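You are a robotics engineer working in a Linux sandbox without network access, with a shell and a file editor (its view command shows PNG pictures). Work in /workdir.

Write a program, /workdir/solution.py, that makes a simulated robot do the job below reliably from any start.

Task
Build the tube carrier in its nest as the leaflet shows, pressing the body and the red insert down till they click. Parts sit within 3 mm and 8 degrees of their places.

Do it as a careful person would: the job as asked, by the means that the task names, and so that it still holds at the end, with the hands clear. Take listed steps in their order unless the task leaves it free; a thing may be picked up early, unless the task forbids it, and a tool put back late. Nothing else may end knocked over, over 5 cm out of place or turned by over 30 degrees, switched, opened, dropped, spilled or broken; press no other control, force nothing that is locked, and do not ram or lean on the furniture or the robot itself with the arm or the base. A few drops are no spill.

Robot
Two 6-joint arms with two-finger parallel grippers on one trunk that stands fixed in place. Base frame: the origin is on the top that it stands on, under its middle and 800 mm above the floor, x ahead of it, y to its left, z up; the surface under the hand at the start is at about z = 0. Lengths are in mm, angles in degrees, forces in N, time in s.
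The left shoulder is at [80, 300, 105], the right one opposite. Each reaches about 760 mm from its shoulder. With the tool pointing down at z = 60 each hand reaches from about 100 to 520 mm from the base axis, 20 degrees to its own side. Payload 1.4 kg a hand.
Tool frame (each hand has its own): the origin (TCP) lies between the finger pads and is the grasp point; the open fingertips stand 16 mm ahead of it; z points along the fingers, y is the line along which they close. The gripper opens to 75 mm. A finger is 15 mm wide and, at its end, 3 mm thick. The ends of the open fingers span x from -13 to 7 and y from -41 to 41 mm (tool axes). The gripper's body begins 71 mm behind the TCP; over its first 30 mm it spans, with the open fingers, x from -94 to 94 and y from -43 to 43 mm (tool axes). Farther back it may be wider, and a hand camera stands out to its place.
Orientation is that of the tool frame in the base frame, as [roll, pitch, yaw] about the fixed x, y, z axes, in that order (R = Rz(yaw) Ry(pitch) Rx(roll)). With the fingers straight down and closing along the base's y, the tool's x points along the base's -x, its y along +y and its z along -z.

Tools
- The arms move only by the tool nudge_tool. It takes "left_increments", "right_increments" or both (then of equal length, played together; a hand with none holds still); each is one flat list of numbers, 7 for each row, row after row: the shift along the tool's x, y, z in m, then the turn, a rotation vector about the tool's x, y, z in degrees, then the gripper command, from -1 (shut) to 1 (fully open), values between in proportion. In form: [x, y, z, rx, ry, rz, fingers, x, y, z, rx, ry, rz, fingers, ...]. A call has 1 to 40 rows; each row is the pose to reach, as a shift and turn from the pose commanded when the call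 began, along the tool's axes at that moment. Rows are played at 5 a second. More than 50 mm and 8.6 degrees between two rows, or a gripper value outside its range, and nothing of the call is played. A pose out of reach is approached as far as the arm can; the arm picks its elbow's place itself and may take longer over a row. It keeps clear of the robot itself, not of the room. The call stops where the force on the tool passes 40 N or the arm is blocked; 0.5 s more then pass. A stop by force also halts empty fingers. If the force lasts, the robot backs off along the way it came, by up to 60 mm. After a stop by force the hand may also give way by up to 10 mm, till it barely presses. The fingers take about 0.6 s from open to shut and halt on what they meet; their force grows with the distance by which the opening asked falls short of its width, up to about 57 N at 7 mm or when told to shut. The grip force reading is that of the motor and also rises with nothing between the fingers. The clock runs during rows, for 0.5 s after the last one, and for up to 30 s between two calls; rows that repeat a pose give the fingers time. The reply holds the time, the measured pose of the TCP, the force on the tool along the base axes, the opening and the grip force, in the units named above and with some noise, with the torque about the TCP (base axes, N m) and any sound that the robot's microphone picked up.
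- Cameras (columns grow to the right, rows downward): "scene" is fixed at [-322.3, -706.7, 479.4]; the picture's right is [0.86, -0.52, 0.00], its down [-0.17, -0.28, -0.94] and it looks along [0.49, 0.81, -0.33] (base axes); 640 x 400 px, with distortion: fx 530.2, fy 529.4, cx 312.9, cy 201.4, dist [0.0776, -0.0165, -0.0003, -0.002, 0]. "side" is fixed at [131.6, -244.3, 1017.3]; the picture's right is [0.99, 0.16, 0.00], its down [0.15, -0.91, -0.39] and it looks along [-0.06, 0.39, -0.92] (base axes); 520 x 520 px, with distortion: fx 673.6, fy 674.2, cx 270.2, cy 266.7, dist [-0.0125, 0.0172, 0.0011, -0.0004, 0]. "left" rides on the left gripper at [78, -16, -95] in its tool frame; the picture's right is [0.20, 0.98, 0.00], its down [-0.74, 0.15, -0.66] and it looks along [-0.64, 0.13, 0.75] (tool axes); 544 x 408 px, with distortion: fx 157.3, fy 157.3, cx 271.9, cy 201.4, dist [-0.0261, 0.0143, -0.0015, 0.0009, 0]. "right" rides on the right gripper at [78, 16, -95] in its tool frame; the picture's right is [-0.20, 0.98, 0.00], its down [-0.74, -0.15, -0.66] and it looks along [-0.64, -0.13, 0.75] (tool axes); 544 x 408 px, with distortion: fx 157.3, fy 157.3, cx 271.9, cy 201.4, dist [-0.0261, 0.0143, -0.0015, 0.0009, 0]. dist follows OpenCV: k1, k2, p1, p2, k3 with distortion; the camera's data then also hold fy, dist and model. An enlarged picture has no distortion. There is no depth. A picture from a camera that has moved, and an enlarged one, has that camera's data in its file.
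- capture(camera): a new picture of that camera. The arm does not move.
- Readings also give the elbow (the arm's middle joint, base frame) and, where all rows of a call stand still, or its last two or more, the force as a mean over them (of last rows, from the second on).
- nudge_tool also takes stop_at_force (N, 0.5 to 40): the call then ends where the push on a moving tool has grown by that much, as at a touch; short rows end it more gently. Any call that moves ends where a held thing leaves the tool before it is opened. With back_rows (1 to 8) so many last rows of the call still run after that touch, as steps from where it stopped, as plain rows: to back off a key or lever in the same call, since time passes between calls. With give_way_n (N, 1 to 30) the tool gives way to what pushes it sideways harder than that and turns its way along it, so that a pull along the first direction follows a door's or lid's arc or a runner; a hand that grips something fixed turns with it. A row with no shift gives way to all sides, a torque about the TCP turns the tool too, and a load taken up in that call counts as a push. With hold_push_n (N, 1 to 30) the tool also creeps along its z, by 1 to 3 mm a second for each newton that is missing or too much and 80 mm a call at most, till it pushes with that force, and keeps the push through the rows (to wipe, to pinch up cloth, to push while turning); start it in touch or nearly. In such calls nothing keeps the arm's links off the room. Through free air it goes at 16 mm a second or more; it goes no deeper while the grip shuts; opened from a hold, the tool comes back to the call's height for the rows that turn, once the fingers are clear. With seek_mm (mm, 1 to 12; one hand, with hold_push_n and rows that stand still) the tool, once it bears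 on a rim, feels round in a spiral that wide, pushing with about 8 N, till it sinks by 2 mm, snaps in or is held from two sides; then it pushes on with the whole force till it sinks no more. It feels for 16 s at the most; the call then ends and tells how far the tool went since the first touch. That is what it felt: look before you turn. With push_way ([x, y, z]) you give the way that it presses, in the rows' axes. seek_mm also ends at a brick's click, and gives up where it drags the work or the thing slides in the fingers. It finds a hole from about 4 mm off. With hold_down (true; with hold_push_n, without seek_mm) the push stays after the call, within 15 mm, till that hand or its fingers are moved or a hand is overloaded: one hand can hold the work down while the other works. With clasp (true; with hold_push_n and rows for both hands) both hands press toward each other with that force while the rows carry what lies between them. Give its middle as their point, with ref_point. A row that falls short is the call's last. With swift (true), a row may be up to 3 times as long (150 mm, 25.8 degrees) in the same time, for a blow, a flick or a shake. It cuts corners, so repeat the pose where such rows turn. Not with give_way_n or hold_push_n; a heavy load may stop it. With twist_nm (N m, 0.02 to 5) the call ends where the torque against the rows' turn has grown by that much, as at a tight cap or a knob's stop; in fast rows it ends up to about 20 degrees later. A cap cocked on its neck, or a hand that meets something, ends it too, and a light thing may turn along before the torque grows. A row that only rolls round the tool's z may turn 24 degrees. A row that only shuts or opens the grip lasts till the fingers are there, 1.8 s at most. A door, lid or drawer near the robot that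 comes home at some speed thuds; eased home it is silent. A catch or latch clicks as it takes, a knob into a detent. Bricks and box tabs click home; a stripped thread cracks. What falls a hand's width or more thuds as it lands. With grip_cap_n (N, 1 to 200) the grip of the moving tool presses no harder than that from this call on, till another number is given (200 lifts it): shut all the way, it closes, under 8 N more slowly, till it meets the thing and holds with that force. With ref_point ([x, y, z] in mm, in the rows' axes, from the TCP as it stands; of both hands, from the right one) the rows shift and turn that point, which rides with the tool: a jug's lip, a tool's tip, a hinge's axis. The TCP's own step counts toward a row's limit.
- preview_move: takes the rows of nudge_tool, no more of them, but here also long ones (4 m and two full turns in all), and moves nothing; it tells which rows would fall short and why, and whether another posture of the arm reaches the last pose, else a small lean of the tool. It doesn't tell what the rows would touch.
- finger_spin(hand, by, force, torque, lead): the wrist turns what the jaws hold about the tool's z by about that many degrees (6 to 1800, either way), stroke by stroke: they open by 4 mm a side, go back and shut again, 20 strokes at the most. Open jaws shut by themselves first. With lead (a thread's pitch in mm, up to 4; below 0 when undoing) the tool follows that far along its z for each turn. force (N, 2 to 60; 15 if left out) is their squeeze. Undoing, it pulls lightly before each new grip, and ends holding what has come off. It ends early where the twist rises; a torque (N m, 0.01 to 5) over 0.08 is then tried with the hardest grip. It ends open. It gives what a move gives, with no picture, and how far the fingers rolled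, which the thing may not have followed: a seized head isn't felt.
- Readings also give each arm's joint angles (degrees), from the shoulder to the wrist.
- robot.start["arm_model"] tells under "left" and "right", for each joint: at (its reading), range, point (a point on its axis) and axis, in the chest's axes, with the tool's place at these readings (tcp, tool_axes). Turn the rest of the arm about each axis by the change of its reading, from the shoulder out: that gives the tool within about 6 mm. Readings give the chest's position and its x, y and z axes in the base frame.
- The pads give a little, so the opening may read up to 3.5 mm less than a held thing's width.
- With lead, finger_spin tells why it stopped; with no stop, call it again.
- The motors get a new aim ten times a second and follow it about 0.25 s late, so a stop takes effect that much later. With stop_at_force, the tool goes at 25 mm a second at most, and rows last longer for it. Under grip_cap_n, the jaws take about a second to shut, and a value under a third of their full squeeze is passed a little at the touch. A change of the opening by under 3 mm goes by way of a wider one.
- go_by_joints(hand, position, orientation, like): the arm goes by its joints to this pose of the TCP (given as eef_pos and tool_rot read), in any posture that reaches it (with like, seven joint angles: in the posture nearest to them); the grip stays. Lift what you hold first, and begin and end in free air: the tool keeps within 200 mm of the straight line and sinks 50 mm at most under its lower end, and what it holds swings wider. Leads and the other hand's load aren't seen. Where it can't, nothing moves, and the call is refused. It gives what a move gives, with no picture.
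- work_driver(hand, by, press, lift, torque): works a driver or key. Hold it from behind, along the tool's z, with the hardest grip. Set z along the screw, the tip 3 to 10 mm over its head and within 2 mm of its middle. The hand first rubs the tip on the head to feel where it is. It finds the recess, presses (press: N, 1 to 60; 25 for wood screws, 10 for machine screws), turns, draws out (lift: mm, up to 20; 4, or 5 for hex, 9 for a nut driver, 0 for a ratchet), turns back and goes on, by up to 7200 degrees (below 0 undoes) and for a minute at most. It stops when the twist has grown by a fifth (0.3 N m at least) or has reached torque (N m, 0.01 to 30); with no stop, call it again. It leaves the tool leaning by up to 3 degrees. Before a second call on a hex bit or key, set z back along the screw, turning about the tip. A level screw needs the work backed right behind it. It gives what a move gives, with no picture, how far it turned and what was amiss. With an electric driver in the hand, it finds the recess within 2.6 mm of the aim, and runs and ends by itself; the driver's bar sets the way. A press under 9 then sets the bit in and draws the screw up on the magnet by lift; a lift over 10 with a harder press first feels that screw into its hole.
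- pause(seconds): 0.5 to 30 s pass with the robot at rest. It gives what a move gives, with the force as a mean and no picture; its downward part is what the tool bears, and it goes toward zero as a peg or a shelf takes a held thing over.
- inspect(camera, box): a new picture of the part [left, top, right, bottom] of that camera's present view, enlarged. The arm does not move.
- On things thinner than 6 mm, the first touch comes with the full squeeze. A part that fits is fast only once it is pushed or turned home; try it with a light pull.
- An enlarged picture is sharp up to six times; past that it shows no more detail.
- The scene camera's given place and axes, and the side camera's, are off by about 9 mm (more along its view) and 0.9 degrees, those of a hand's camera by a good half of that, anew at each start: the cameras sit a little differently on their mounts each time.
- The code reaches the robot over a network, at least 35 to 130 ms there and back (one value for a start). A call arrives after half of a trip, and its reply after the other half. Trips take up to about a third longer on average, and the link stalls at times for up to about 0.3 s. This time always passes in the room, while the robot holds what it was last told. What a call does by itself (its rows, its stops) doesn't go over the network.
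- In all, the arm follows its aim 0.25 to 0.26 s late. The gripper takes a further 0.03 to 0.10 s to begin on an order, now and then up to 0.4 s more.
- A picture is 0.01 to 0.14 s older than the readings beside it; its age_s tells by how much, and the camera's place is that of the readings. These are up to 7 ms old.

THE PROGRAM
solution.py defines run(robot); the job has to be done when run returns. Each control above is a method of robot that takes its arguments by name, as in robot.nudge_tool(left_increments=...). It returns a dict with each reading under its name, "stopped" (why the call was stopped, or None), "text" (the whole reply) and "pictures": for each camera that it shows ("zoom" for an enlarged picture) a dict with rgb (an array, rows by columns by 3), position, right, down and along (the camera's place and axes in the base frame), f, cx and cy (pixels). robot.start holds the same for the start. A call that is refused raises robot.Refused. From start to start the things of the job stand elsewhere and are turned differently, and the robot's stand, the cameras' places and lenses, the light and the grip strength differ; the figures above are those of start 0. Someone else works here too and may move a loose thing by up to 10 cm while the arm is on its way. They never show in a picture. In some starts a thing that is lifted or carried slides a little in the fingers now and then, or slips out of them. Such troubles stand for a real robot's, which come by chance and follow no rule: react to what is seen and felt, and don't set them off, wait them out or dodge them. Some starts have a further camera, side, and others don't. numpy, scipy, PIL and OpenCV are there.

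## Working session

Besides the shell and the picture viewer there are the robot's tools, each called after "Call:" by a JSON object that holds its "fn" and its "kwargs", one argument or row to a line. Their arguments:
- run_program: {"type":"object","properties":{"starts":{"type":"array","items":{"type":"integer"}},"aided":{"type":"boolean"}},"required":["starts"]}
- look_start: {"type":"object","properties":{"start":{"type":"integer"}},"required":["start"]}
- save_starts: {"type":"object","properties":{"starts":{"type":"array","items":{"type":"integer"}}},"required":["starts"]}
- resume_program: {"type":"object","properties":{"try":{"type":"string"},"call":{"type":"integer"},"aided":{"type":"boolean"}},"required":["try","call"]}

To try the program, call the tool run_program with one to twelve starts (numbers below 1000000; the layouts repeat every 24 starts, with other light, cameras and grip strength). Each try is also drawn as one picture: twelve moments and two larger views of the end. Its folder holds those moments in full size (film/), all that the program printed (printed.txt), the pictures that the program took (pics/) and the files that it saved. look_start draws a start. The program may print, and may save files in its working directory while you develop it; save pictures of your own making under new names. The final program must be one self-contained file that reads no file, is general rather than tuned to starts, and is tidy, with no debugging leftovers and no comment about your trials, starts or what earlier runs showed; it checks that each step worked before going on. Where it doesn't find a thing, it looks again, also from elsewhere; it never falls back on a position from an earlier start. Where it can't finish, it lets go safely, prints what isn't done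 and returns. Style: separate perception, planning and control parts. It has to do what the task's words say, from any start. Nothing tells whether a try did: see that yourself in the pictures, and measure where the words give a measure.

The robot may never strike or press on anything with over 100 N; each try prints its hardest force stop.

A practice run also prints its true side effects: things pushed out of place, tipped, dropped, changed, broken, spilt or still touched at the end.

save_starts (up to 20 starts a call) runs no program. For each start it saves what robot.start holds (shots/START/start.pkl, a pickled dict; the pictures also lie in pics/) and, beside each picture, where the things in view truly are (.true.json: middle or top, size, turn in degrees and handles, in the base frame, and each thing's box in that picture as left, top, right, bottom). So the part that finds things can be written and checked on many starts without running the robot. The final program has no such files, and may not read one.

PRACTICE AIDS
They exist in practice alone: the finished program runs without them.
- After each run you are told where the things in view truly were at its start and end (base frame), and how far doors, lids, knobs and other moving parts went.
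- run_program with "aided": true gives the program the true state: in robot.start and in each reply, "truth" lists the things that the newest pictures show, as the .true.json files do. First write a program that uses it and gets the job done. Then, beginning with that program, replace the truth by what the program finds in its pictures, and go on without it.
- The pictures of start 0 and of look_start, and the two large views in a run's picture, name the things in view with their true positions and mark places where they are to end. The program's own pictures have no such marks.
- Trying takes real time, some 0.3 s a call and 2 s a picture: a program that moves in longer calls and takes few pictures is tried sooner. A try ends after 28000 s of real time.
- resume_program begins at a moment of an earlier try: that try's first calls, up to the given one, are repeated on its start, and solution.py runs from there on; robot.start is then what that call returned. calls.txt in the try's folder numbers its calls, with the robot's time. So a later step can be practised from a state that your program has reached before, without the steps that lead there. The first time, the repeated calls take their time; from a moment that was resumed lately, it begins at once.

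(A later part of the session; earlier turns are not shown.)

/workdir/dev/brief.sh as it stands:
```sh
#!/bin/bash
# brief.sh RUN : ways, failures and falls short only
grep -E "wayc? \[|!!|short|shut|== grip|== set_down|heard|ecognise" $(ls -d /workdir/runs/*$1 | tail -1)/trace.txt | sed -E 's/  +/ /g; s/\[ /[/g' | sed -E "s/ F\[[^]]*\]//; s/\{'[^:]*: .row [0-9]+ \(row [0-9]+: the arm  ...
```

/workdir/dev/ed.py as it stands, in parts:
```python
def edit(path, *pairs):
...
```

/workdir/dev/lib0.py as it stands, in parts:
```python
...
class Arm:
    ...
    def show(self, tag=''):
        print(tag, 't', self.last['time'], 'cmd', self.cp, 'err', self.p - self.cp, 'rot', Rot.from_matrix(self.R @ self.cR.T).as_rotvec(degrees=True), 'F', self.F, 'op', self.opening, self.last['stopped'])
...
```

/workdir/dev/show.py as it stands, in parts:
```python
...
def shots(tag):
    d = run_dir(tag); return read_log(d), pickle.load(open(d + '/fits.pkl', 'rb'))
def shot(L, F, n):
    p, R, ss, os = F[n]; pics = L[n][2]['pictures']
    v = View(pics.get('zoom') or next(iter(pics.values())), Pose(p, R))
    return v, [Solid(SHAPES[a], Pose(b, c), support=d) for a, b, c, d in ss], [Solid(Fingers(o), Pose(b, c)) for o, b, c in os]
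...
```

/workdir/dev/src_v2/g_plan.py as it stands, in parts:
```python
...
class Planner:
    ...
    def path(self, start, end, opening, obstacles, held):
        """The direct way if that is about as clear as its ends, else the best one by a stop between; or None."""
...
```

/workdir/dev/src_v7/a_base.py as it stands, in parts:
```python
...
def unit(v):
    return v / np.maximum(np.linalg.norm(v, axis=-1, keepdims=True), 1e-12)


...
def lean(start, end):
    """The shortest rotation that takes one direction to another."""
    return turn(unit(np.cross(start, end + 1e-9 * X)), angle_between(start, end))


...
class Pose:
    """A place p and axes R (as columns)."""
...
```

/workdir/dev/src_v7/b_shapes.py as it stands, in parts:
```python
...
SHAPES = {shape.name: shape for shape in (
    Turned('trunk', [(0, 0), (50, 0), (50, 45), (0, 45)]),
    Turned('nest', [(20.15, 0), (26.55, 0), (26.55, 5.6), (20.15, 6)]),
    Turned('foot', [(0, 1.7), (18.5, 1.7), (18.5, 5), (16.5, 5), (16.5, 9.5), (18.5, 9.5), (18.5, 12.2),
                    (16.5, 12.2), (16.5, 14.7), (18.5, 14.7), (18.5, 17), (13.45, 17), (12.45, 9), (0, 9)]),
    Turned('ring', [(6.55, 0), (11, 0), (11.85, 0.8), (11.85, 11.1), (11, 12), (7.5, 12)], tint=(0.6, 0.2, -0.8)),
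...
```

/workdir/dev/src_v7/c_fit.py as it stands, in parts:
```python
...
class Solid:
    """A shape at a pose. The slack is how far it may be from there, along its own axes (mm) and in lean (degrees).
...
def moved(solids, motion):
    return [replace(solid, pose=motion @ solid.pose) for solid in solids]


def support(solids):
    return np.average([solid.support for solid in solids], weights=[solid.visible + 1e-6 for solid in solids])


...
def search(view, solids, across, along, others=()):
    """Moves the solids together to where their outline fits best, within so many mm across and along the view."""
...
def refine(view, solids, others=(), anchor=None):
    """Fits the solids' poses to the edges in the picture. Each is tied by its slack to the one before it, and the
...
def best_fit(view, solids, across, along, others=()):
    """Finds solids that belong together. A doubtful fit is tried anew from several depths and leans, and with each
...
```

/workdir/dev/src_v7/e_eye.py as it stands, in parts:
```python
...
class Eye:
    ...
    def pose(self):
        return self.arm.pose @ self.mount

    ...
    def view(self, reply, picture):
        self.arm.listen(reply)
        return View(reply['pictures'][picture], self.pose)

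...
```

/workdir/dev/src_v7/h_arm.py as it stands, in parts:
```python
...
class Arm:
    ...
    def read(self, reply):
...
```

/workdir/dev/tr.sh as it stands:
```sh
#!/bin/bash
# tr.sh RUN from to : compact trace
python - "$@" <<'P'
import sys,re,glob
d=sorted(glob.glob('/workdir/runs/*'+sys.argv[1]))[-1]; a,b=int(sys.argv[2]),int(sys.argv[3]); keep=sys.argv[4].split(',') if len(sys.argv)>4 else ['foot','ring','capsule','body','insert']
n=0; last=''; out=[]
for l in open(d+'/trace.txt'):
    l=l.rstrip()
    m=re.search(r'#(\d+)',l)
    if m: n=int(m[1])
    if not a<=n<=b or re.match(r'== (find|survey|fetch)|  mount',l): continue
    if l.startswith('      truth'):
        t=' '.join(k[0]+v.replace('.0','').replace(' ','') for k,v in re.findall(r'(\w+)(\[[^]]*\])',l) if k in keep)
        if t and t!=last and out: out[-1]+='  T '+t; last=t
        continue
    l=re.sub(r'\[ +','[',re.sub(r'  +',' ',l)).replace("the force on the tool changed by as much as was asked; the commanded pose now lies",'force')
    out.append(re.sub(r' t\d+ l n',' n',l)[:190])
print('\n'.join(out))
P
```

```bash
cd /workdir; dev/tr.sh 057_start181 44 58 | cut -c1-230; echo; dev/brief.sh 057_start125 | sed -n 14,80p
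```

```text
 #44 n2 d[0. 0. 0.] g0 -> p[225.1 177.6 27.9] F[-0.1 0. -0.2] op35.8  T f[221,174,9] r[50,174,6] c[0,138,6] b[290,19,15] i[104,75,14]
 shut True op 35.8 want 37.0 upright pitch 0
 #45 n2 d[-0. -0.1 -20. ] g0 -> p[223.4 179.1 46.8] F[-0.9 1.1 -1.1] op35.8  T f[220,175,27] r[50,174,6] c[0,138,6] b[290,19,15] i[104,75,14]  T f[220,175,28] r[50,174,6] c[0,138,6] b[290,19,15] i[104,75,14]
 #46 look || held foot p[0.1 -0. 24.2] lean[0.1 -0.1] sup 0.82
 #47 n3 d[1.5 -0.2 -58.2] g0 -> p[223.8 178.9 104.9] F[-0.3 -0.7 -0.6] op35.8  T f[220,174,85] r[50,174,6] c[0,138,6] b[290,19,15] i[104,75,14]
== place foot #47 t54
 #49 n9 d[-125.9 17.8 -3.5] g0 -> p[187.8 57.4 106.5] F[-1.3 1.9 -1.2] op35.8  T f[187,55,87] r[50,174,6] c[0,138,6] b[290,19,15] i[104,75,14]
== put_in foot #49 t57
 #50 look nest p[189.3 51.7 -7.7] lean[0.4 -6.1] sup 0.52 || held foot p[0. -0.1 24.3] lean[-0. -0.2] sup 0.73 at [-2.1 16.1 88.7] lean [-0.6 4.3]
 #51 look nest p[189.7 47.8 -20.8] lean[1.5 -4.2] sup 0.53 || held foot p[0. -0.1 24.3] lean[-0.1 -0.3] sup 0.72 at [-4.6 17.8 101.8] lean [-1.8 2.2]
#51 !! put_in: the nest is not as expected
== recover #51 t57
 #52 n1 d[2.3 -0.3 1.3] g0 -> p[186.1 58.4 104.6] F[0. -1. -0.3] op35.8  T f[185,57,85] r[50,174,6] c[0,138,6] b[290,19,15] i[104,75,14]
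== place foot #52 t60
 #54 n6 d[-0.7 -0.3 -0.4] g0 -> p[186.2 57. 104.9] F[-0.4 -0.5 -0.9] op35.8  T f[184,55,86] r[50,174,6] c[0,138,6] b[290,19,15] i[104,75,14]
== put_in foot #54 t62
 #55 look nest p[186.8 54.1 9.7] lean[-1.1 -1.3] sup 0.95 || held foot p[0. -0.1 24.3] lean[-0. -0.1] sup 0.73 at [0.6 5.3 70.8] lean [1.4 -0.4]
 #56 n3 d[-3.5 -4.3 44.8] g0 -> p[185.9 54.5 63.8] F[-0.4 0.6 -0.9] op35.8  T f[185,54,45] r[50,174,6] c[0,138,6] b[290,19,15] i[104,75,14]
 #57 n1 d[-1. -0.8 3.8] g0 -> p[187. 53.8 58.7] F[-0.8 1.5 0.3] op35.8  T f[185,53,40] r[50,174,6] c[0,138,6] b[290,19,15] i[104,75,14]
 #58 n1 d[-0. -0.7 -1.3] g0 -> p[185.6 53.6 58.9] F[-0.5 0.6 -0.6] op35.8

== grip #118 t106
 shut True op 10.6 want 11.8 upright pitch -2
 way [126.1 -26.2 105. 39.6 0.3] clear 27 merit 17 open 48
 wayc [126.8 -28.1 105. 39.7 0.4] clear 28 merit 17 open 48
 way [126.8 -28.1 105. 39.7 0.4] clear 28 merit 17 open 48
== grip #166 t147
#171 !! grip: the body has moved
 way [172. -4.8 105. 19.8 0.4] clear 30 merit 17 open 48
 #181 recognise body sup 0.95 axis [-0.2 0.1 10. ] mid [233.3 289.2 17.4] ev 88 OK
 wayc [173.6 -3.5 105. 19.8 0.8] clear 31 merit 17 open 48
 way [173.6 -3.5 105. 19.8 0.8] clear 31 merit 17 open 48
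== grip #185 t173
 shut True op 32.0 want 32.4 upright pitch 0
#202 !! pick: the body is not in the fingers
 #206 recognise body sup 0.77 axis [0. 2.7 -9.6] mid [158.6 279.6 16.4] ev 45 OK
 way [120. -16. 105. -66.3 -22. ] clear 7 merit -8 open 48
 #212 recognise body sup 0.76 axis [-0.5 0.1 -10. ] mid [154.1 272.4 18.7] ev 34 OK
 wayc [120. -16.4 105. -49.9 -0. ] clear -18 merit -33 open 41
 way [120. -16.4 105. 29.9 -0. ] clear 10 merit -5 open 48
 way [120. -16.4 105. 29.9 -0. ] clear 10 merit -5 open 48
 #227 recognise body sup 0.87 axis [0.1 -0.1 -10. ] mid [157.2 273.9 17.5] ev 60 OK
 wayc [120. -14.7 105. 39.7 0. ] clear 11 merit -4 open 48
 way [120. -17.7 105. -67.3 -22. ] clear 7 merit -6 open 48
== grip #231 t281
 shut True op 31.8 want 32.4 upright pitch 180
== set_down #245 t294
#247 !! set_down: the body is not in the fingers
 #254 recognise body sup 0.55 axis [10. -0.6 -0.4] mid [191.3 136.3 17.9] ev 5 no
 #255 recognise body sup 0.88 axis [-9.8 2.1 -0.1] mid [243.2 92. 21.5] ev 75 OK
 way [272.2 -47.3 105. -54.9 42. ] clear 22 merit -0 open 45
 #262 recognise body sup 0.89 axis [-9.8 2.1 -0.3] mid [249. 87.5 21.8] ev 31 OK
 wayc [279.4 -47.1 105. -55. 42.1] clear 19 merit -1 open 45
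 way [279.4 -47.1 105. -55. 42.1] clear 19 merit -1 open 45
== grip #266 t340
 shut True op 28.6 want 29.0 upright pitch 180
== set_down #284 t355
#286 !! set_down: the body is not in the fingers
 #291 recognise body sup 0.00 axis [2.3 -2.3 9.4] mid [178.4 152.8 2.2] ev -0 no
 #292 recognise body sup 0.90 axis [-0. -10. 0.3] mid [352.6 149.2 19.3] ev 41 OK
 way [323.2 -27.8 105. 27.7 33.2] clear 12 merit -2 open 45
 #298 recognise body sup 0.86 axis [0. -10. 0.2] mid [355.3 153.1 20.1] ev 29 OK
 wayc [323.9 -26.9 105. 27. 33. ] clear 6 merit -8 open 45
 way [323.9 -26.9 105. 27. 33. ] clear 6 merit -8 open 45
== grip #302 t390
 shut True op 28.6 want 29.0 upright pitch 180
== set_down #325 t411
 way [253.2 -28.2 105. -29.9 0. ] clear 28 merit 17 open 48
 #338 recognise body sup 0.82 axis [-10. -0.4 -0.3] mid [281.4 180.7 19.8] ev 33 OK
 wayc [251.2 -28.5 105. -59.2 -0.2] clear 49 merit 1 open 45
 way [237.4 -30.4 105. 32.7 33. ] clear 26 merit 13 open 48
 way [237.4 -30.4 105. 32.7 33. ] clear 26 merit 13 open 48
 #347 recognise body sup 0.78 axis [10. 0.3 -0.1] mid [281.1 179.1 20.9] ev 45 OK
 wayc [239.6 -30.4 105. 32.1 22. ] clear 45 merit 8 open 48
 way [239.6 -30.4 105. 32.1 22. ] clear 45 merit 8 open 48
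== grip #351 t462
 shut True op 32.1 want 32.4 upright pitch 112
== set_down #369 t479
 way [251.4 -16.2 105. -59.9 0. ] clear 30 merit 16 open 48
 #381 recognise body sup 0.89 axis [-2.2 -9.8 0.2] mid [298. 219.8 18.1] ev 33 OK
 wayc [253. -22. 105. -80.7 -22. ] clear 37 merit 12 open 48
 way [253. -22. 105. -80.7 -22. ] clear 37 merit 12 open 48
== grip #385 t510
 shut True op 31.7 want 32.4 upright pitch 67
== set_down #404 t526
 way [258.7 -27.9 105. -29.9 0. ] clear 29 merit 17 open 48
 #417 recognise body sup 0.89 axis [-0.1 0.3 10. ] mid [286.8 178.5 16.7] ev 80 OK
 wayc [257.2 -28.2 105. -40.1 1.7] clear 36 merit 17 open 48
```

```bash
cd /workdir; dev/brief.sh 057_start122 | sed -n 20,80p; dev/tr.sh 057_start133 238 246 | cut -c1-250
```

```text
 shut True op 31.8 want 32.4 upright pitch -1
 #236 d[-0.1 0. 4. ] g0 -> p[181. 145.3 57.8] op31.8 {'heard': 'snap'}
 way [231.2 1.7 105. 69.9 0.4] clear 31 merit 16 open 42
 wayc [233.3 0.8 105. 70. 0.8] clear 29 merit 16 open 42
 way [233.3 0.8 105. 70. 0.8] clear 29 merit 16 open 42
== grip #250 t222
 shut True op 25.6 want 26.4 upright pitch -0
#269 !! place: the insert is not in the fingers
 #273 recognise insert sup 0.49 axis [3.1 -2.6 -9.1] mid [174.2 154.9 79.2] ev 2 no
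 #274 recognise insert sup 0.83 axis [0.5 -9.7 2.5] mid [235.4 172.3 16.8] ev 17 OK
 way [207.6 -32.8 105. -54.3 33. ] clear 18 merit 6 open 34
 #281 recognise insert sup 0.93 axis [0.6 -9.8 2.1] mid [238.9 174.2 15.7] ev 31 OK
 wayc [209.3 -31.8 105. -54.5 33. ] clear 17 merit 5 open 34
 way [209.3 -31.8 105. -54.5 33. ] clear 17 merit 5 open 34
== grip #285 t274
 shut True op 17.3 want 18.4 upright pitch 110
== set_down #302 t289
 way [249.6 -31.7 105. -10. 0. ] clear 29 merit 17 open 42
 #315 recognise insert sup 0.83 axis [-4.2 -8.8 2.1] mid [271.7 166.1 18. ] ev 19 OK
 wayc [246.1 -31.9 105. 6.2 22.8] clear 39 merit 2 open 44
 way [252.4 -35.4 105. 99.9 22. ] clear 23 merit 11 open 42
 way [252.4 -35.4 105. 99.9 22. ] clear 23 merit 11 open 42
 #323 recognise insert sup 0.81 axis [-4.2 -8.8 2.3] mid [271.1 163.3 14.6] ev 47 OK
 wayc [253.6 -36. 105. 100.6 22. ] clear 22 merit 10 open 42
 way [254.3 -36.7 105. -78.6 -35. ] clear 12 merit 11 open 42
== grip #328 t337
 shut True op 26.0 want 26.4 upright pitch -55
#347 !! pick: the insert is not in the fingers
 #350 recognise insert sup 1.00 axis [-8.3 5.5 0.4] mid [172.7 154.2 31.7] ev 9 no
 #355 recognise insert sup 0.95 axis [-2.6 -9.6 0.6] mid [181.6 142.7 35.3] ev 11 no
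 #356 recognise insert sup 0.39 axis [5.7 4.6 -6.8] mid [227.1 65.1 16.9] ev -5 no
 #361 recognise insert sup 1.00 axis [8.9 -4.5 -0.7] mid [184.4 141.8 34.2] ev 9 no
 #362 recognise insert sup 0.67 axis [-3.9 -8.9 2.3] mid [226.2 57.7 16. ] ev 11 OK
 way [299.3 -57.1 105. -56.6 -0. ] clear 56 merit 11 open 42
 #369 recognise insert sup 0.82 axis [-3.9 -8.9 2.4] mid [225.3 57.2 16.9] ev 14 OK
 wayc [299.3 -57.3 105. -56.3 -0. ] clear 55 merit 11 open 42
 way [299.3 -57.3 105. -56.3 -0. ] clear 55 merit 11 open 42
== grip #373 t412
 shut True op 25.7 want 26.4 upright pitch 76
== set_down #394 t430
 way [249.3 -28.5 105. -29.9 0. ] clear 29 merit 17 open 42
 #407 recognise insert sup 0.79 axis [-3.7 -8.9 2.6] mid [276.8 171.4 16.8] ev 17 OK
 way [254.4 -33.7 105. 101.2 22. ] clear 28 merit 12 open 42
 #413 recognise insert sup 0.81 axis [-3.6 -9.1 2.3] mid [276.2 168.4 14.6] ev 48 OK
 wayc [255.8 -34.3 105. 102.7 22. ] clear 28 merit 12 open 42
 way [256.6 -35.1 105. -76.6 -35. ] clear 18 merit 12 open 42
== grip #419 t479
 shut True op 25.8 want 26.4 upright pitch -55
== set_down #435 t493
 way [251.2 -27.6 105. -59.9 0. ] clear 52 merit 16 open 42
 #448 recognise insert sup 0.88 axis [-0. 0.3 10. ] mid [280.5 182.9 17.9] ev 53 OK
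 wayc [249.6 -28. 105. -60.1 1.6] clear 49 merit 16 open 42
 way [249.6 -28. 105. -60.1 1.6] clear 49 merit 16 open 42
== grip #452 t529
 shut True op 25.7 want 26.4 upright pitch -0
 #494 d[-0. -0.1 4. ] g0 -> p[180. 146.6 72.6] op25.7 {'heard': 'snap'}
 #238 n5 d[-0.6 -0.1 9.8] g0 feel -> p[183.1 52. 50.1] F[0.5 -0.3 1. ] op10.5  T f[184,50,15] r[184,50,21] c[183,50,31] b[290,19,15] i[104,75,14]
 #239 look nest p[185. 51.7 10.7] lean[-1.5 -0.6] sup 0.84 | foot [0.8 0.2 -0. ] 0.77 | ring [0.9 0.3 9. ] 0.78 || held capsule p[-2.2 -0.1 22.2] lean[1.4 2.2] sup 0.56 at [0.8 -0.6 17.2] le
 #240 n2 d[-0. 0. 0.] g22 -> p[183.3 52.2 49.1] F[-0.2 -0.8 -0.1] op22.6  T f[184,50,15] r[184,50,21] c[183,50,21] b[290,19,15] i[104,75,14]
 #241 n2 d[0.4 1.3 -30. ] g22 -> p[182.7 52.8 76.1] F[0.7 0.5 -1. ] op22.6
 #242 look nest p[185.3 53.3 11.3] lean[-1.5 -0.6] sup 0.85 | foot [0.8 0.2 -0. ] 0.86 | ring [1. 0.3 9. ] 0.70 | capsule [0.4 0.4 9. ] 0.53
#242 check_seat capsule False
 #243 n2 d[0.5 2. -28.8] g22 -> p[182.6 53.3 105.1] F[-0.3 0. 0. ] op22.6
 #244 look nest p[186.5 54.2 11.1] lean[-1.7 -0.6] sup 0.82 | foot [0.8 0.1 -0. ] 0.87 | ring [1. 0.2 9. ] 0.71 | capsule [0.4 0.3 9. ] 0.62
== add body #244 t328
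== pick body #244 t328
== get_over body #244 t328
 #245 n2 d[0. -0. 0.] g48 -> p[182.8 52.9 106.2] F[0.2 0.6 -0.8] op48.3
 way [358.1 -49.6 105. 0.1 -1.6] clear 62 merit 18 open 48
```

```bash
cd /workdir; grep -E "identify.*nest" runs/057_start181/trace.txt | cut -c1-250; python dev/show.py 057_start181 50 51 55; cat src/c_fit.py
```

```text
  #7 identify [('nest', 0.97), ('foot', 0.85), ('body', 0.76)] [185.  63.   6.] -> nest p[185.9  58.4   0.6] lean[ 0.3 -2.1] sup 0.90
# ======================================================================================================
# Perception: fitting outlines to pictures
# ======================================================================================================

class View:
    """A picture without distortion, and the pose of its camera (axes: right, down, along)."""

    def __init__(self, picture, pose):
        self.pose = pose
        self.focal = picture['f']
        self.centre = np.array([picture['cx'], picture['cy']])
        rgb = picture['rgb']
        self.size = np.array(rgb.shape[1::-1])
        self.clear = np.ones(rgb.shape[:2], np.uint8)
        if picture.get('dist') is not None:
            ideal = camera_matrix({**picture, 'fy': self.focal})
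            maps = cv2.initUndistortRectifyMap(camera_matrix(picture), np.array(picture['dist'], float), None, ideal,
                                               rgb.shape[1::-1], cv2.CV_32FC1)
            rgb = cv2.remap(rgb, *maps, cv2.INTER_CUBIC, borderMode=cv2.BORDER_REPLICATE)
            self.clear = self.shows(np.dstack(maps)).astype(np.uint8)
        self.rgb, self.fields = rgb.astype(np.float32), {}

    def coarse_edges(self, tint):
        """The edge field at half the picture's size. The edges of a tint, if one is given, count most."""
        if tint not in self.fields:
            small = np.log(cv2.pyrDown(self.rgb) + 20)
            field = edge_field(small, 0.8, 0.024)
            if tint:
                field = 0.3 * field + 0.7 * edge_field(small @ np.float32(tint), 0.6, 0.06)
            self.fields[tint] = field * self.clear[::2, ::2]
        return self.fields[tint]

    def project(self, points):
        local = self.pose.inner(points)
        return local[..., :2] / np.maximum(local[..., 2:], 1) * self.focal + self.centre

    def slopes(self, points):
        """How each point's pixel moves with the point (n x 2 x 3)."""
        local = self.pose.inner(points)
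        rows = self.pose.R.T
        return self.focal * (rows[:2] - (local[:, :2] / local[:, 2:])[:, :, None] * rows[2]) / local[:, 2, None, None]

    def normals(self, points, tangents):
        return unit(np.einsum('nij,nj->ni', self.slopes(points), tangents))[:, ::-1] * (1, -1)

    def cover(self, points):
        """Notes that the hull of these points hides what lies behind it."""
        cv2.fillConvexPoly(self.clear, cv2.convexHull(self.project(points).astype(np.int32)), 0)

    def discount(self, points):
        """Notes that the edges at these points are spoken for."""
        for column, row in self.project(points).round():
            cv2.circle(self.clear, (int(column), int(row)), 3, 0, -1)
        self.fields = {}

    def shows(self, pixels):
        inside = np.all((pixels > 3) & (pixels < self.size - 4), axis=-1)
        column, row = np.moveaxis(np.clip(pixels, 0, self.size - 1).astype(int), -1, 0)
        return inside & (self.clear[row, column] > 0)

    def colours(self, pixels):
        pixels = pixels.astype(np.float32)
        return cv2.remap(self.rgb, pixels[..., 0], pixels[..., 1], cv2.INTER_LINEAR, borderMode=cv2.BORDER_REPLICATE)


def camera_matrix(picture):
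    return np.array([[picture['f'], 0, picture['cx']], [0, picture.get('fy', picture['f']), picture['cy']], [0, 0, 1]])


@dataclass
class Solid:
    """A shape at a pose. The slack is how far it may be from there, along its own axes (mm) and in lean (degrees).
    After a fit it tells how much of its outline was visible, and as its support the share of that on an edge."""
    shape: object
    pose: Pose
    slack: tuple = (10, 10, 10)
    lean_slack: float = 5.0
    support: float = 0.0
    visible: float = 0.0

    @classmethod
    def about(cls, shape, middle, axis=Z, **options):
        return cls(shape, Pose(middle - shape.height / 2 * axis, lean(Z, axis)), **options)

    @property
    def evidence(self):
        return (self.support - 0.45) * self.visible

    @property
    def middle(self):
        return self.pose.outer(self.shape.height / 2 * Z)

    @property
    def extent(self):
        """How far it extends from its middle: sideways, and up or down."""
        tilt = np.radians(angle_between(self.pose.axis, upward(self.pose)))
        along, radius = self.shape.height / 2, self.shape.radius
        return np.hypot(radius, along * np.sin(tilt)), along * abs(np.cos(tilt)) + radius * np.sin(tilt)

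    @property
    def footing(self):
        """The point under its middle on which it rests."""
        return self.middle - self.extent[1] * upward(self.pose)

    def outline(self, view, others=()):
        """Points and tangents of the edges that neither itself nor the other solids hide."""
        points, tangents = self.shape.edges(self.pose.inner(view.pose.p))
        points, tangents = self.pose.outer(points), tangents @ self.pose.R.T
        if isinstance(self.shape, Turned):
            steps = np.r_[np.geomspace(0.4, 8, 14), np.arange(9.5, 110, 1.5)].astype(np.float32)
            for solid in (self, *others):
                starts = solid.pose.inner(points).T.astype(np.float32)
                ways = (unit(view.pose.p - points) @ solid.pose.R).T.astype(np.float32)
                rays = starts[..., None] + ways[..., None] * steps[:40 if solid is self else None]
                seen = ~solid.shape.contains(np.moveaxis(rays, 0, -1)).any(axis=1)
                points, tangents = points[seen], tangents[seen]
        return points, tangents


def moved(solids, motion):
    return [replace(solid, pose=motion @ solid.pose) for solid in solids]


def support(solids):
    return np.average([solid.support for solid in solids], weights=[solid.visible + 1e-6 for solid in solids])


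def edge_field(logarithms, blur, faint):
    """Edge directions as doubled-angle vectors, of length near 1 at clear edges and near 0 elsewhere."""
    smooth = cv2.GaussianBlur(logarithms, (0, 0), blur)
    gx, gy = (np.atleast_3d(cv2.Sobel(smooth, cv2.CV_32F, *order) / 8) for order in ((1, 0), (0, 1)))
    xx, yy, xy = (gx * gx).sum(axis=2), (gy * gy).sum(axis=2), (gx * gy).sum(axis=2)
    return np.array([xx - yy, 2 * xy]) / (xx + yy + faint ** 2)


def distinctness(pixels, width):
    """Weights that are low where several edges of an outline crowd together within a width in pixels."""
    pairs = KDTree(pixels).query_pairs(3 * width, output_type='ndarray')
    nearness = np.exp(-0.5 * ((pixels[pairs[:, 0]] - pixels[pairs[:, 1]]) ** 2).sum(axis=1) / width ** 2)
    crowd = 1 + np.bincount(pairs.ravel(), np.repeat(nearness, 2), len(pixels))
    return np.minimum(1, (2 / crowd) ** 2)


def match_outline(windows, pixels, normals, weights):
    """How well an outline agrees with the edge field, for all shifts within the field's windows."""
    u, v = np.round(pixels).astype(int).T
    inside = (u >= 0) & (u < windows.shape[2]) & (v >= 0) & (v < windows.shape[1])
    nx, ny = normals.T
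    shares = (np.array([nx * nx - ny * ny, 2 * nx * ny]) * weights / weights.sum())[:, inside]
    return np.tensordot(shares.astype(np.float32), windows[:, v[inside], u[inside]])


def search(view, solids, across, along, others=()):
    """Moves the solids together to where their outline fits best, within so many mm across and along the view."""
    outlines = [solid.outline(view, [s for s in (*solids, *others) if s is not solid]) for solid in solids]
    points, tangents = (np.concatenate(part) for part in zip(*outlines))
    if len(points) < 20:
        return solids
    middle = points.mean(axis=0)
    ray, depth = unit(middle - view.pose.p), view.pose.inner(middle)[2]
    weights = distinctness(view.project(points), view.focal / depth)
    keep = slice(None, None, 1 + len(points) // 300)
    points, tangents, weights = points[keep], tangents[keep], weights[keep]
    span = int(np.ceil(across * view.focal / depth / 2))
    field = np.pad(view.coarse_edges(solids[0].shape.tint), ((0,), (2 * span,), (2 * span,)))
    windows = sliding_window_view(field, (2 * span + 1,) * 2, axis=(1, 2))
    best, best_shift = -np.inf, None
    for offset in np.linspace(-along, along, 1 + 2 * int(np.ceil(along / depth / 0.025))):
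        tried = points + offset * ray
        score = match_outline(windows, view.project(tried) / 2 + span, view.normals(tried, tangents), weights)
        row, column = np.unravel_index(score.argmax(), score.shape)
        if score.max() > best:
            step = 2 * view.pose.inner(middle + offset * ray)[2] / view.focal
            best, best_shift = score.max(), offset * ray + view.pose.R @ (column - span, row - span, 0) * step
    return moved(solids, Pose(best_shift))


def find_edges(view, pixels, normals, reach):
    """For each pixel: the offset along its normal to the likeliest edge near it, and how clear that edge is (0..1)."""
    steps = np.arange(-reach - 3, reach + 3.01, 0.5)
    across = pixels[:, None] + steps[:, None] * normals[:, None]
    along = normals[:, None, ::-1] * (1, -1)
    profile = sum(view.colours(across + side * along) for side in (-1.5, 0, 1.5)) / 3
    slope = 2 * np.linalg.norm(gaussian_filter1d(profile, 1.4, axis=1, order=1), axis=2)
    before, here, after = slope[:, :-2], slope[:, 1:-1], slope[:, 2:]
    peak = (here > before) & (here >= after)
    offset = steps[1:-1] + np.where(peak, 0.25 * (after - before) / np.maximum(2 * here - after - before, 1e-6), 0)
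    clarity = here ** 2 / (here ** 2 + 25)
    merit = np.where(peak, clarity * np.exp(-2 * (offset / reach) ** 2), 0)
    pick = np.arange(len(pixels)), merit.argmax(axis=1)
    return offset[pick], np.where((merit[pick] > 0.05) & view.shows(pixels), clarity[pick], 0)


def skew(v):
    return np.cross(np.eye(3), v)


def refine(view, solids, others=(), anchor=None):
    """Fits the solids' poses to the edges in the picture. Each is tied by its slack to the one before it, and the
    first to the anchor or to where it is."""
    fitted = [replace(solid, support=0.0, visible=0.0) for solid in solids]
    ties = [anchor or solids[0].pose] + [a.pose.inverse() @ b.pose for a, b in zip(solids, solids[1:])]
    outlines = []
    for round_, reach in enumerate((6, 5, 4, 3, 3, 2, 2, 2)):
        if round_ % 4 == 0:
            outlines = []
            for solid in fitted:
                points, tangents = solid.outline(view, [s for s in (*fitted, *others) if s is not solid])
                weights = distinctness(view.project(points), view.focal / view.pose.inner(solid.pose.p)[2])
                outlines.append((solid.pose.inner(points), tangents @ solid.pose.R, weights))
        rows, misses = [], []
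        for i, (solid, (points, tangents, weights)) in enumerate(zip(fitted, outlines)):
            own = slice(6 * i, 6 * i + 6)
            if len(points):
                points = solid.pose.outer(points)
                normals = view.normals(points, tangents @ solid.pose.R.T)
                offsets, clarity = find_edges(view, view.project(points), normals, reach)
                pull = np.einsum('ni,nij->nj', normals, view.slopes(points))
                weight = np.sqrt(clarity * weights) / (1 + (offsets / (0.3 * reach)) ** 2)
                row = np.zeros((len(points), 6 * len(solids)))
                row[:, own] = np.hstack([pull, np.radians(np.cross(points - solid.pose.p, pull))])
                rows.append(row * weight[:, None])
                misses.append(offsets * weight)
                solid.support = float(np.average(clarity * (np.abs(offsets) < 1), weights=weights))
                solid.visible = weights.sum()
            home = fitted[i - 1].pose @ ties[i] if i else ties[0]
            row = np.zeros((6, 6 * len(solids)))
            row[:, own] = np.eye(6)
            if i:
                row[:, 6 * i - 6:6 * i] = -np.eye(6)
                row[:3, 6 * i - 3:6 * i] = np.radians(skew(home.p - fitted[i - 1].pose.p))
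            scale = np.kron(np.eye(2), home.R.T) / np.r_[solid.slack, [solid.lean_slack] * 3][:, None]
            rows.append(scale @ row)
            misses.append(scale @ np.r_[home.p - solid.pose.p, rotation_vector(home.R @ solid.pose.R.T)])
        step = np.linalg.lstsq(np.vstack(rows), np.concatenate(misses), rcond=None)[0].reshape(-1, 6)
        for solid, move in zip(fitted, step):
            solid.pose = Pose(solid.pose.p + move[:3], turn(move[3:], 1) @ solid.pose.R)
    return fitted


def best_fit(view, solids, across, along, others=()):
    """Finds solids that belong together. A doubtful fit is tried anew from several depths and leans, and with each
    ill-fitting solid of a group slid sideways on the one under it."""
    best = refine(view, search(view, solids, across, along, others), others)
    if 0.3 < support(best) < 0.85:
        found = moved(solids, best[0].pose @ solids[0].pose.inverse())
        top = found[-1].pose.outer(found[-1].shape.height * Z)
        deeper = 40 / solids[0].shape.radius * unit(top - view.pose.p)
        starts = [moved(found, Pose(steps * deeper)) for steps in (-2, -1, 1, 2)]
        for azimuth in (0, 90, 180, 270):
            leaning = Pose(top, turn(polar(1, azimuth), min(3, solids[0].lean_slack))) @ Pose(-top)
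            starts.append(search(view, moved(found, leaning), 2, 8, others))
        best = max([best] + [refine(view, start, others) for start in starts], key=support)
    for i in range(1, len(best)):
        if best[i].support < 0.6:
            under, over, pose = best[:i], best[i:], best[i].pose
            shift, ray = search(view, over, 2, 0, [*under, *others])[0].pose.p - pose.p, pose.p - view.pose.p
            slid = moved(over, Pose(shift - ray * (shift @ pose.axis) / (ray @ pose.axis)))
            best = max(best, refine(view, under + slid, others), key=support)
    return best


def shows_tint(view, solid):
    """Whether a solid's outline holds more of its tint than the picture as a whole, and not rather another part's."""
    logarithms = np.log(view.rgb + 20)
    hull = cv2.convexHull(view.project(solid.outline(view)[0]).astype(np.int32))
    inside = cv2.mean(logarithms, cv2.fillConvexPoly(np.zeros_like(view.clear), hull, 1))[:3]
    excess = inside - np.median(logarithms, axis=(0, 1))
    strongest = max(excess @ shape.tint for shape in SHAPES.values() if shape.tint)
    return excess @ solid.shape.tint > max(0.2, strongest - 0.1)


def best_resting(view, shape, middle, doubt, others):
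    """Tries a part in all the ways in which it may rest near a point, and keeps the one that explains most edges."""
    def attempt(middle, axis, across, along):
        guess = Solid.about(shape, middle, axis, slack=(8, 8, 8), lean_slack=8)
        return refine(view, search(view, search(view, [guess], across, along, others), 3, along, others), others)[0]

    def likeliest(solids):
        return sorted(solids, key=lambda solid: -solid.evidence)

    fits = likeliest(attempt(middle, axis, doubt, 14) for axis in shape.restings())[:3]
    senses = (1,) if shape.reversible else (1, -1)
    for fit in fits[:2]:
        axes = [fit.pose.R @ polar(0.12, azimuth, 1) for azimuth in range(0, 360, 90)] + [fit.pose.axis]
        fits += [attempt(fit.middle, unit(sense * axis), 4, 8) for axis in axes for sense in senses]
    return likeliest(best_fit(view, [fit], 3, 8, others)[0] for fit in likeliest(fits)[:2])[0]
```

View /workdir/dev/a.png

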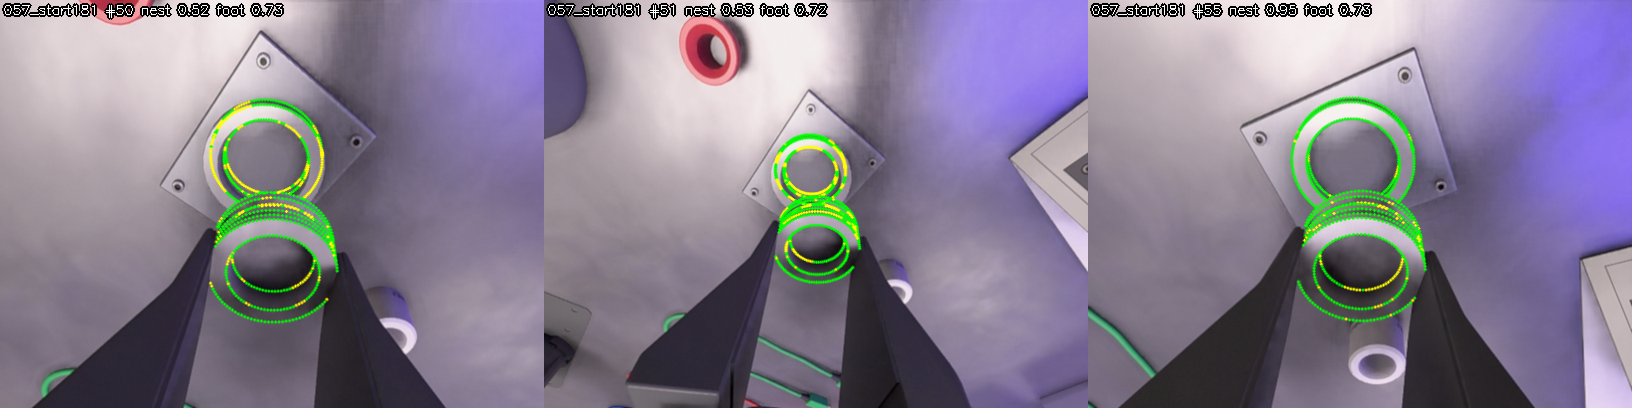

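```bash
cd /workdir; cat > dev/an73.py <<'E'
exec(open('/workdir/dev/show.py').read().split("if __name__")[0])
L,F=shots('057_start181')
prior=Solid(SHAPES['nest'],Pose((185.9,58.4,0.6),lean(Z,unit(np.array([np.radians(.3),np.radians(-2.1),1])))),(5,5,5),2)
for n,doubt in ((50,25),(51,60),(55,25)):
    v,ss,os=shot(L,F,n); others=os+ss[1:]
    t=time.process_time(); r=best_fit(v,[prior],doubt,doubt,others)[0]; print(n,'best',r.pose.p,'%.2f'%r.support,'%.2fs'%(time.process_time()-t))
    ray=unit(prior.pose.p-v.pose.p)
    for k in (-2,-1,0,1,2):
        s=search(v,moved([prior],Pose(k*0.4*doubt*ray)),doubt,doubt/5,others); r=refine(v,s,others)[0]
        print('   ',k,s[0].pose.p,r.pose.p,'%.2f'%r.support)
E
python dev/an73.py; sed -n 1,40p dev/bench.py | cut -c1-200
```

```text
50 best [189.3   51.67  -7.65] 0.51 0.92s
    -2 [182.84  57.03  21.17] [183.07  56.12  18.72] 0.41
    -1 [185.31  54.93   8.57] [185.1   55.51  11.37] 0.45
    0 [186.31  53.6    6.86] [185.93  54.18  10.45] 0.94
    1 [186.83  47.85 -10.57] [187.4   47.46 -11.51] 0.40
    2 [186.84  47.81 -10.55] [187.4   47.42 -11.49] 0.40
51 best [189.76  47.5  -21.47] 0.53 1.52s
    -2 [203.56  37.93  70.44] [203.42  38.48  70.38] 0.24
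    -1 [184.37  56.25  15.83] [185.78  54.2   10.39] 0.89
    0 [185.96  49.03  -8.09] [187.14  48.18 -10.7 ] 0.48
    1 [192.75  47.16 -22.84] [192.23  47.8  -18.89] 0.46
    2 [193.59  40.42 -42.54] [193.1   41.4  -40.18] 0.36
55 best [186.79  54.07   9.79] 0.95 0.18s
    -2 [183.27  55.73  17.72] [185.44  54.67  11.81] 0.52
    -1 [187.31  54.02   9.08] [186.81  54.07   9.73] 0.95
    0 [187.42  53.98   9.13] [186.82  54.06   9.73] 0.95
    1 [191.11  49.24 -11.17] [191.77  49.12 -12.66] 0.38
    2 [193.33  49.21 -21.69] [193.39  49.61 -20.58] 0.37
# re-fit stored looks with the present code: time and agreement
exec(open('/workdir/dev/show.py').read())
import cProfile, pstats
L,F=shots('017_start5'); p=cProfile.Profile(); out=[]
for n in sorted(F):
    v,ss,os=shot(L,F,n)
    if not ss or ss[0].shape.name!='nest' or len(ss)<2: continue
    held=[s for s in ss[1:] if ss[0].pose.inner(s.pose.p)[2]>FITS[s.shape.name].seat+.3]
    st=[replace(ss[0],slack=(5,5,5),lean_slack=2)]+[replace(s,slack=(1,1,.05),lean_slack=.05) for s in ss[1:] if not any(s is h for h in held)]
    p.enable(); r=best_fit(v,moved(st,Pose((1,-1,1))),4,6,os+held); p.disable()
    out.append((support(st),support(r),np.linalg.norm(r[-1].pose.p-st[-1].pose.p)))
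print(len(out),np.mean(out,0),np.max(out,0))
pstats.Stats(p).sort_stats('tottime').print_stats(9)
```

```bash
cd /workdir; python - <<'E'
import sys; sys.path.insert(0,'/workdir/dev')
from ed import edit
edit('/workdir/src/c_fit.py',
('''    """Finds solids that belong together. A doubtful fit is tried anew from several depths and leans, and with each
    ill-fitting solid of a group slid sideways on the one under it."""
    best = refine(view, search(view, solids, across, along, others), others)
''','''    """Finds solids that belong together. A poor fit is sought anew in one band of depth after another. A doubtful one
    is tried from nearby depths and leans, and with each ill-fitting solid of a group slid on the one under it."""
    best = refine(view, search(view, solids, across, along, others), others)
    if 0.3 < support(best) < 0.6 and along > 10:
        ray = unit(solids[0].middle - view.pose.p)
        bands = [moved(solids, Pose(share * along * ray)) for share in np.linspace(-0.8, 0.8, 5)]
        starts = [search(view, band, across, along / 5, others) for band in bands]
        best = max([best] + [refine(view, start, others) for start in starts], key=support)
'''))
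E
python dev/an73.py | grep best
grep -hE "!!" runs/04[1-7]_*/trace.txt runs/05[127]_*/trace.txt | sed -E 's/#[0-9]+ //; s/(foot|ring|capsule|body|insert)/X/' | sort | uniq -c | sort -rn
```

```text
50 best [185.91  54.21  10.54] 0.95 0.93s
51 best [185.78  54.2   10.39] 0.89 2.12s
55 best [186.79  54.07   9.79] 0.95 0.20s
     55 !! get_over: there is no room to grip the X
     24 !! grip: the X has moved
     11 !! set_down: the way is blocked
      7 !! grip: the hand does not get there
      6 !! pick: the X is not in the fingers
      4 !! add: there is no room to grip the X
      3 !! set_down: the X is not in the fingers
      3 !! put_in: the X is not in the fingers
      3 !! place: the X is not in the fingers
      1 !! put_in: the nest is not as expected
```

```bash
cd /workdir; grep -l "dead.pkl" dev/*.py; cat dev/an67.py | cut -c1-260; grep -l movers.pkl dev/*.py; cat $(grep -l "dump.*movers.pkl" dev/*.py) | cut -c1-220
```

```text
dev/an67.py
dev/an68.py
# dead-zone odds under the mover, for several grip repertoires (model only)
exec(open('/workdir/dev/lib.py').read())
import json
from multiprocessing import Pool
L=read_log('/workdir/runs/052_start113')
class R: pass
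r=R(); r.start=L[0][2]; r.Refused=Exception
B=Builder(r); pl=B.arm.planner
lay={}
for run in sorted(glob.glob('/workdir/runs/05[12]_*')+glob.glob('/workdir/runs/047_start85')):
    P={}
    for l in read_log(run)[:30]:
        for t in (l[2].get('truth') or []):
            P.setdefault(t['name'].split()[-1],np.array(t['centre']))
    last=[t for l in read_log(run)[-60:] for t in (l[2].get('truth') or []) if 'foot' in t['name']]
    P['nest']=np.array(last[-1]['centre']) if last and last[-1]['centre'][2]>13 else np.array([183,100 if '110' in run else 50,0])
    if all(k in P for k in ORDER): lay[int(run.split('start')[1])%24]=P
rng=np.random.default_rng(1); S=[]; total=0
while total<2400:
    k=rng.choice(list(lay)); P=lay[k]; nm=rng.choice(ORDER,p=(.45,.17,.03,.3,.05)); rad=SHAPES[nm].radius
    p=(P[nm]+polar(rng.uniform(55,100),rng.uniform(0,360)))*(1,1,0)
    later=ORDER[ORDER.index(nm)+1:]
    if np.linalg.norm(p)<52+rad or level_distance(p,pl.base)<38+rad or np.abs(p-P['nest'])[:2].max()<33+rad or p[0]>P.get('leaflet',[450])[0]-96-rad and p[1]>P.get('leaflet',[0,250])[1]-210: continue
    if any(level_distance(p,P[o])<rad+SHAPES[o].radius for o in later): continue
    total+=1
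    if np.linalg.norm(p)<105 or level_distance(p,pl.base)<135 or p[0]<0 or p[1]<-100: S.append((k,nm,p,later,rng.normal(0,3,2)))
def test(s):
    k,nm,p,later,noise=s; P=lay[k]; sh=SHAPES[nm]
    off=np.r_[noise+((-6,-6) if np.linalg.norm(p)<130 else (3,1)),4]
    B.bench=Bench(); B.bench.trunk=Solid(SHAPES['trunk'],Pose(off))
    for o in (*later,'nest'): B.bench.seen[o]=Solid(SHAPES[o],Pose(P[o]*(1,1,0)+off+(6*Z if o=='nest' else 0)))
    target=Pose(p+off); obs=B.obstacles(nm)
    def best(pitches,asides):
        top=-99
        for aside in asides:
            for room in GRIP_ROOMS:
                for pitch in pitches:
                    h=end_hold(sh,pitch); level=np.cross(Y,h.pose.axis); level*=np.sign(level[0])
                    h=replace(h,pose=h.pose.shifted(aside*level))
                    top=max(top,max(w.clearance for w in pl.end_approaches(h,target,room,obs)))
                    if top>3: return top
        return top
    a=best(pl.PITCHES,(0,))
    b=a if a>3 else max(a,best((30,40),(0,)))
    c=b if b>3 else max(b,best((0,-10,-20,-28),(6+.2*sh.radius,)),best((20,30,40),(-4-.2*sh.radius,)))
    return a,b,c
if __name__=='__main__':
    with Pool(8) as pool: res=np.array(pool.map(test,S))
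    pickle.dump((S,res,total),open('/workdir/dev/dead.pkl','wb'))
    zone=np.array(['base' if level_distance(s[2],pl.base)<150 else 'trunk' if np.linalg.norm(s[2])<125 else 'other' for s in S])
    print(len(lay),'layouts',total,'moves',len(S),'tested')
    for z in ('base','trunk','other'): print(z,[(round(100*np.sum((res[:,i]<1)&(zone==z))/total,2)) for i in range(3)],'% of moves')
dev/an58.py
dev/an60.py
exec(open('/workdir/dev/lib.py').read())
T=pickle.load(open('/workdir/dev/truths.pkl','rb')); rng=np.random.default_rng(0)
pts=[]
for s,tt in T.items():
    for t in tt:
        n=t['name'].split()[-1]
        if n in ORDER:
            d=rng.uniform(50,100,400); a=rng.uniform(0,2*np.pi,400); p=np.array(t['centre'][:2])+np.c_[d*np.cos(a),d*np.sin(a)]
            R=SHAPES[n].radius
            plate=np.hypot(np.maximum(np.abs(p[:,0]-60)-36,0),np.maximum(np.abs(p[:,1]-300)-100,0))
            keep=(plate>R+2)&(np.hypot(*p.T)>50+R+2)
            pts+=[(ORDER.index(n),*q,1/keep.sum(),pl) for q,pl in zip(p[keep],plate[keep])]
A=np.array(pts); A[:,3]/=A[:,3].sum(); pickle.dump(A,open('/workdir/dev/movers.pkl','wb'))
r=np.hypot(A[:,1]-60,A[:,2]-300); t=np.hypot(A[:,1],A[:,2])
for lim in (60,70,80,90,100,110,120,130): print('r<%d %.3f'%(lim,A[r<lim,3].sum()))
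for lim in (15,25,35,45): print('plate<%d %.3f'%(lim,A[A[:,4]<lim,3].sum()))
for lim in (65,75,85): print('trunk<%d %.3f'%(lim,A[t<lim,3].sum()))
print('y<-200 %.3f'%A[A[:,2]<-200,3].sum(),'x<20&y<60 %.3f'%A[(A[:,1]<20)&(A[:,2]<60),3].sum(), 'x<-40 %.3f'%A[A[:,1]<-40,3].sum())
```

```bash
cd /workdir; cat > dev/an74.py <<'E'
import glob,re,numpy as np
seen={}
for f in sorted(glob.glob('/workdir/runs/0[2-5]*/trace.txt')):
    s=int(f.split('start')[1].split('/')[0]); last={}; lines=open(f).read().split('\n')
    touched=set(); hit=None
    for l in lines:
        if l.startswith('  shut True'): touched|={cur}
        m=re.search(r'== (pick|get_over) (\w+)',l)
        if m: cur=m.group(2)
        if 'truth' in l[:14]:
            for n,v in re.findall(r'(\w+)\[([^]]*)\]',l):
                p=np.array([float(x) for x in v.replace(',',' ').split()])
                if n in last and n not in touched and np.linalg.norm(p-last[n])>30 and hit is None: hit=(n,last[n],p)
                last[n]=p
    if last and (s not in seen or hit): seen[s]=hit
n=0
for s,h in sorted(seen.items()):
    if h: n+=1; print(s,h[0],h[1][:2],'->',h[2][:2],'d%.0f'%np.linalg.norm(h[1]-h[2]),'rbase %.0f'%np.hypot(h[2][0]-60,h[2][1]-300),'rtrunk %.0f'%np.hypot(*h[2][:2]))
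print(n,len(seen))
E
python dev/an74.py
```

```text
1 body [132. -79.] -> [187. -59.] d59 rbase 381 rtrunk 196
7 insert [218. 214.] -> [162. 225.] d57 rbase 127 rtrunk 277
8 capsule [ 79. -51.] -> [ 51. -93.] d50 rbase 393 rtrunk 106
13 capsule [  0. 138.] -> [44. 94.] d62 rbase 207 rtrunk 104
17 body [148. 197.] -> [119. 153.] d53 rbase 158 rtrunk 194
19 body [208. 219.] -> [282. 223.] d74 rbase 235 rtrunk 360
21 foot [144.  50.] -> [111.  74.] d41 rbase 232 rtrunk 133
22 foot [91. 96.] -> [129.  45.] d64 rbase 264 rtrunk 137
25 foot [164. 141.] -> [182. 188.] d50 rbase 166 rtrunk 262
27 foot [186.  93.] -> [137.  85.] d50 rbase 228 rtrunk 161
37 body [290.  19.] -> [316.  79.] d65 rbase 338 rtrunk 326
48 foot [171. 138.] -> [244. 131.] d73 rbase 250 rtrunk 277
50 foot [269. 397.] -> [302. 476.] d86 rbase 299 rtrunk 564
51 capsule [196. -33.] -> [215. -88.] d58 rbase 418 rtrunk 232
53 foot [274. 334.] -> [210. 332.] d64 rbase 153 rtrunk 393
72 ring [175.  -8.] -> [221. -46.] d60 rbase 382 rtrunk 226
73 foot [164. 141.] -> [216. 174.] d62 rbase 201 rtrunk 277
74 body [ 80. 140.] -> [ 25. 120.] d59 rbase 183 rtrunk 123
75 body [119. 175.] -> [162. 228.] d68 rbase 125 rtrunk 280
80 foot [244. 221.] -> [234. 265.] d45 rbase 177 rtrunk 354
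85 insert [104.  75.] -> [130. 159.] d88 rbase 157 rtrunk 205
86 ring [117.  38.] -> [ 80. 100.] d72 rbase 201 rtrunk 128
88 foot [130. 439.] -> [ 91. 506.] d78 rbase 208 rtrunk 514
90 ring [314.   7.] -> [286. -36.] d51 rbase 405 rtrunk 288
92 foot [206. 249.] -> [144. 251.] d62 rbase 97 rtrunk 289
95 body [ 81. 167.] -> [ 25. 149.] d59 rbase 155 rtrunk 151
102 body [207. 236.] -> [179. 308.] d77 rbase 119 rtrunk 356
104 body [261.  87.] -> [289. 122.] d45 rbase 290 rtrunk 314
106 foot [279. 121.] -> [266.  48.] d74 rbase 325 rtrunk 270
110 foot [ 90. 126.] -> [ 81. 164.] d39 rbase 138 rtrunk 183
111 foot [289. 200.] -> [298. 270.] d71 rbase 240 rtrunk 402
112 ring [167. 502.] -> [171. 461.] d41 rbase 196 rtrunk 492
113 foot [110.  99.] -> [75. 92.] d36 rbase 209 rtrunk 119
116 foot [206. 249.] -> [150. 232.] d59 rbase 113 rtrunk 276
121 insert [250.  94.] -> [266.  30.] d66 rbase 340 rtrunk 268
124 body [222. 241.] -> [273. 192.] d71 rbase 239 rtrunk 334
125 body [173. 244.] -> [224. 284.] d65 rbase 165 rtrunk 362
126 foot [  0. 160.] -> [-15. 252.] d93 rbase 89 rtrunk 252
133 ring [ 50. 174.] -> [ 89. 197.] d45 rbase 107 rtrunk 216
157 capsule [  0. 138.] -> [25. 95.] d50 rbase 208 rtrunk 98
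181 ring [ 38. 191.] -> [ -4. 252.] d74 rbase 80 rtrunk 252
41 100
```

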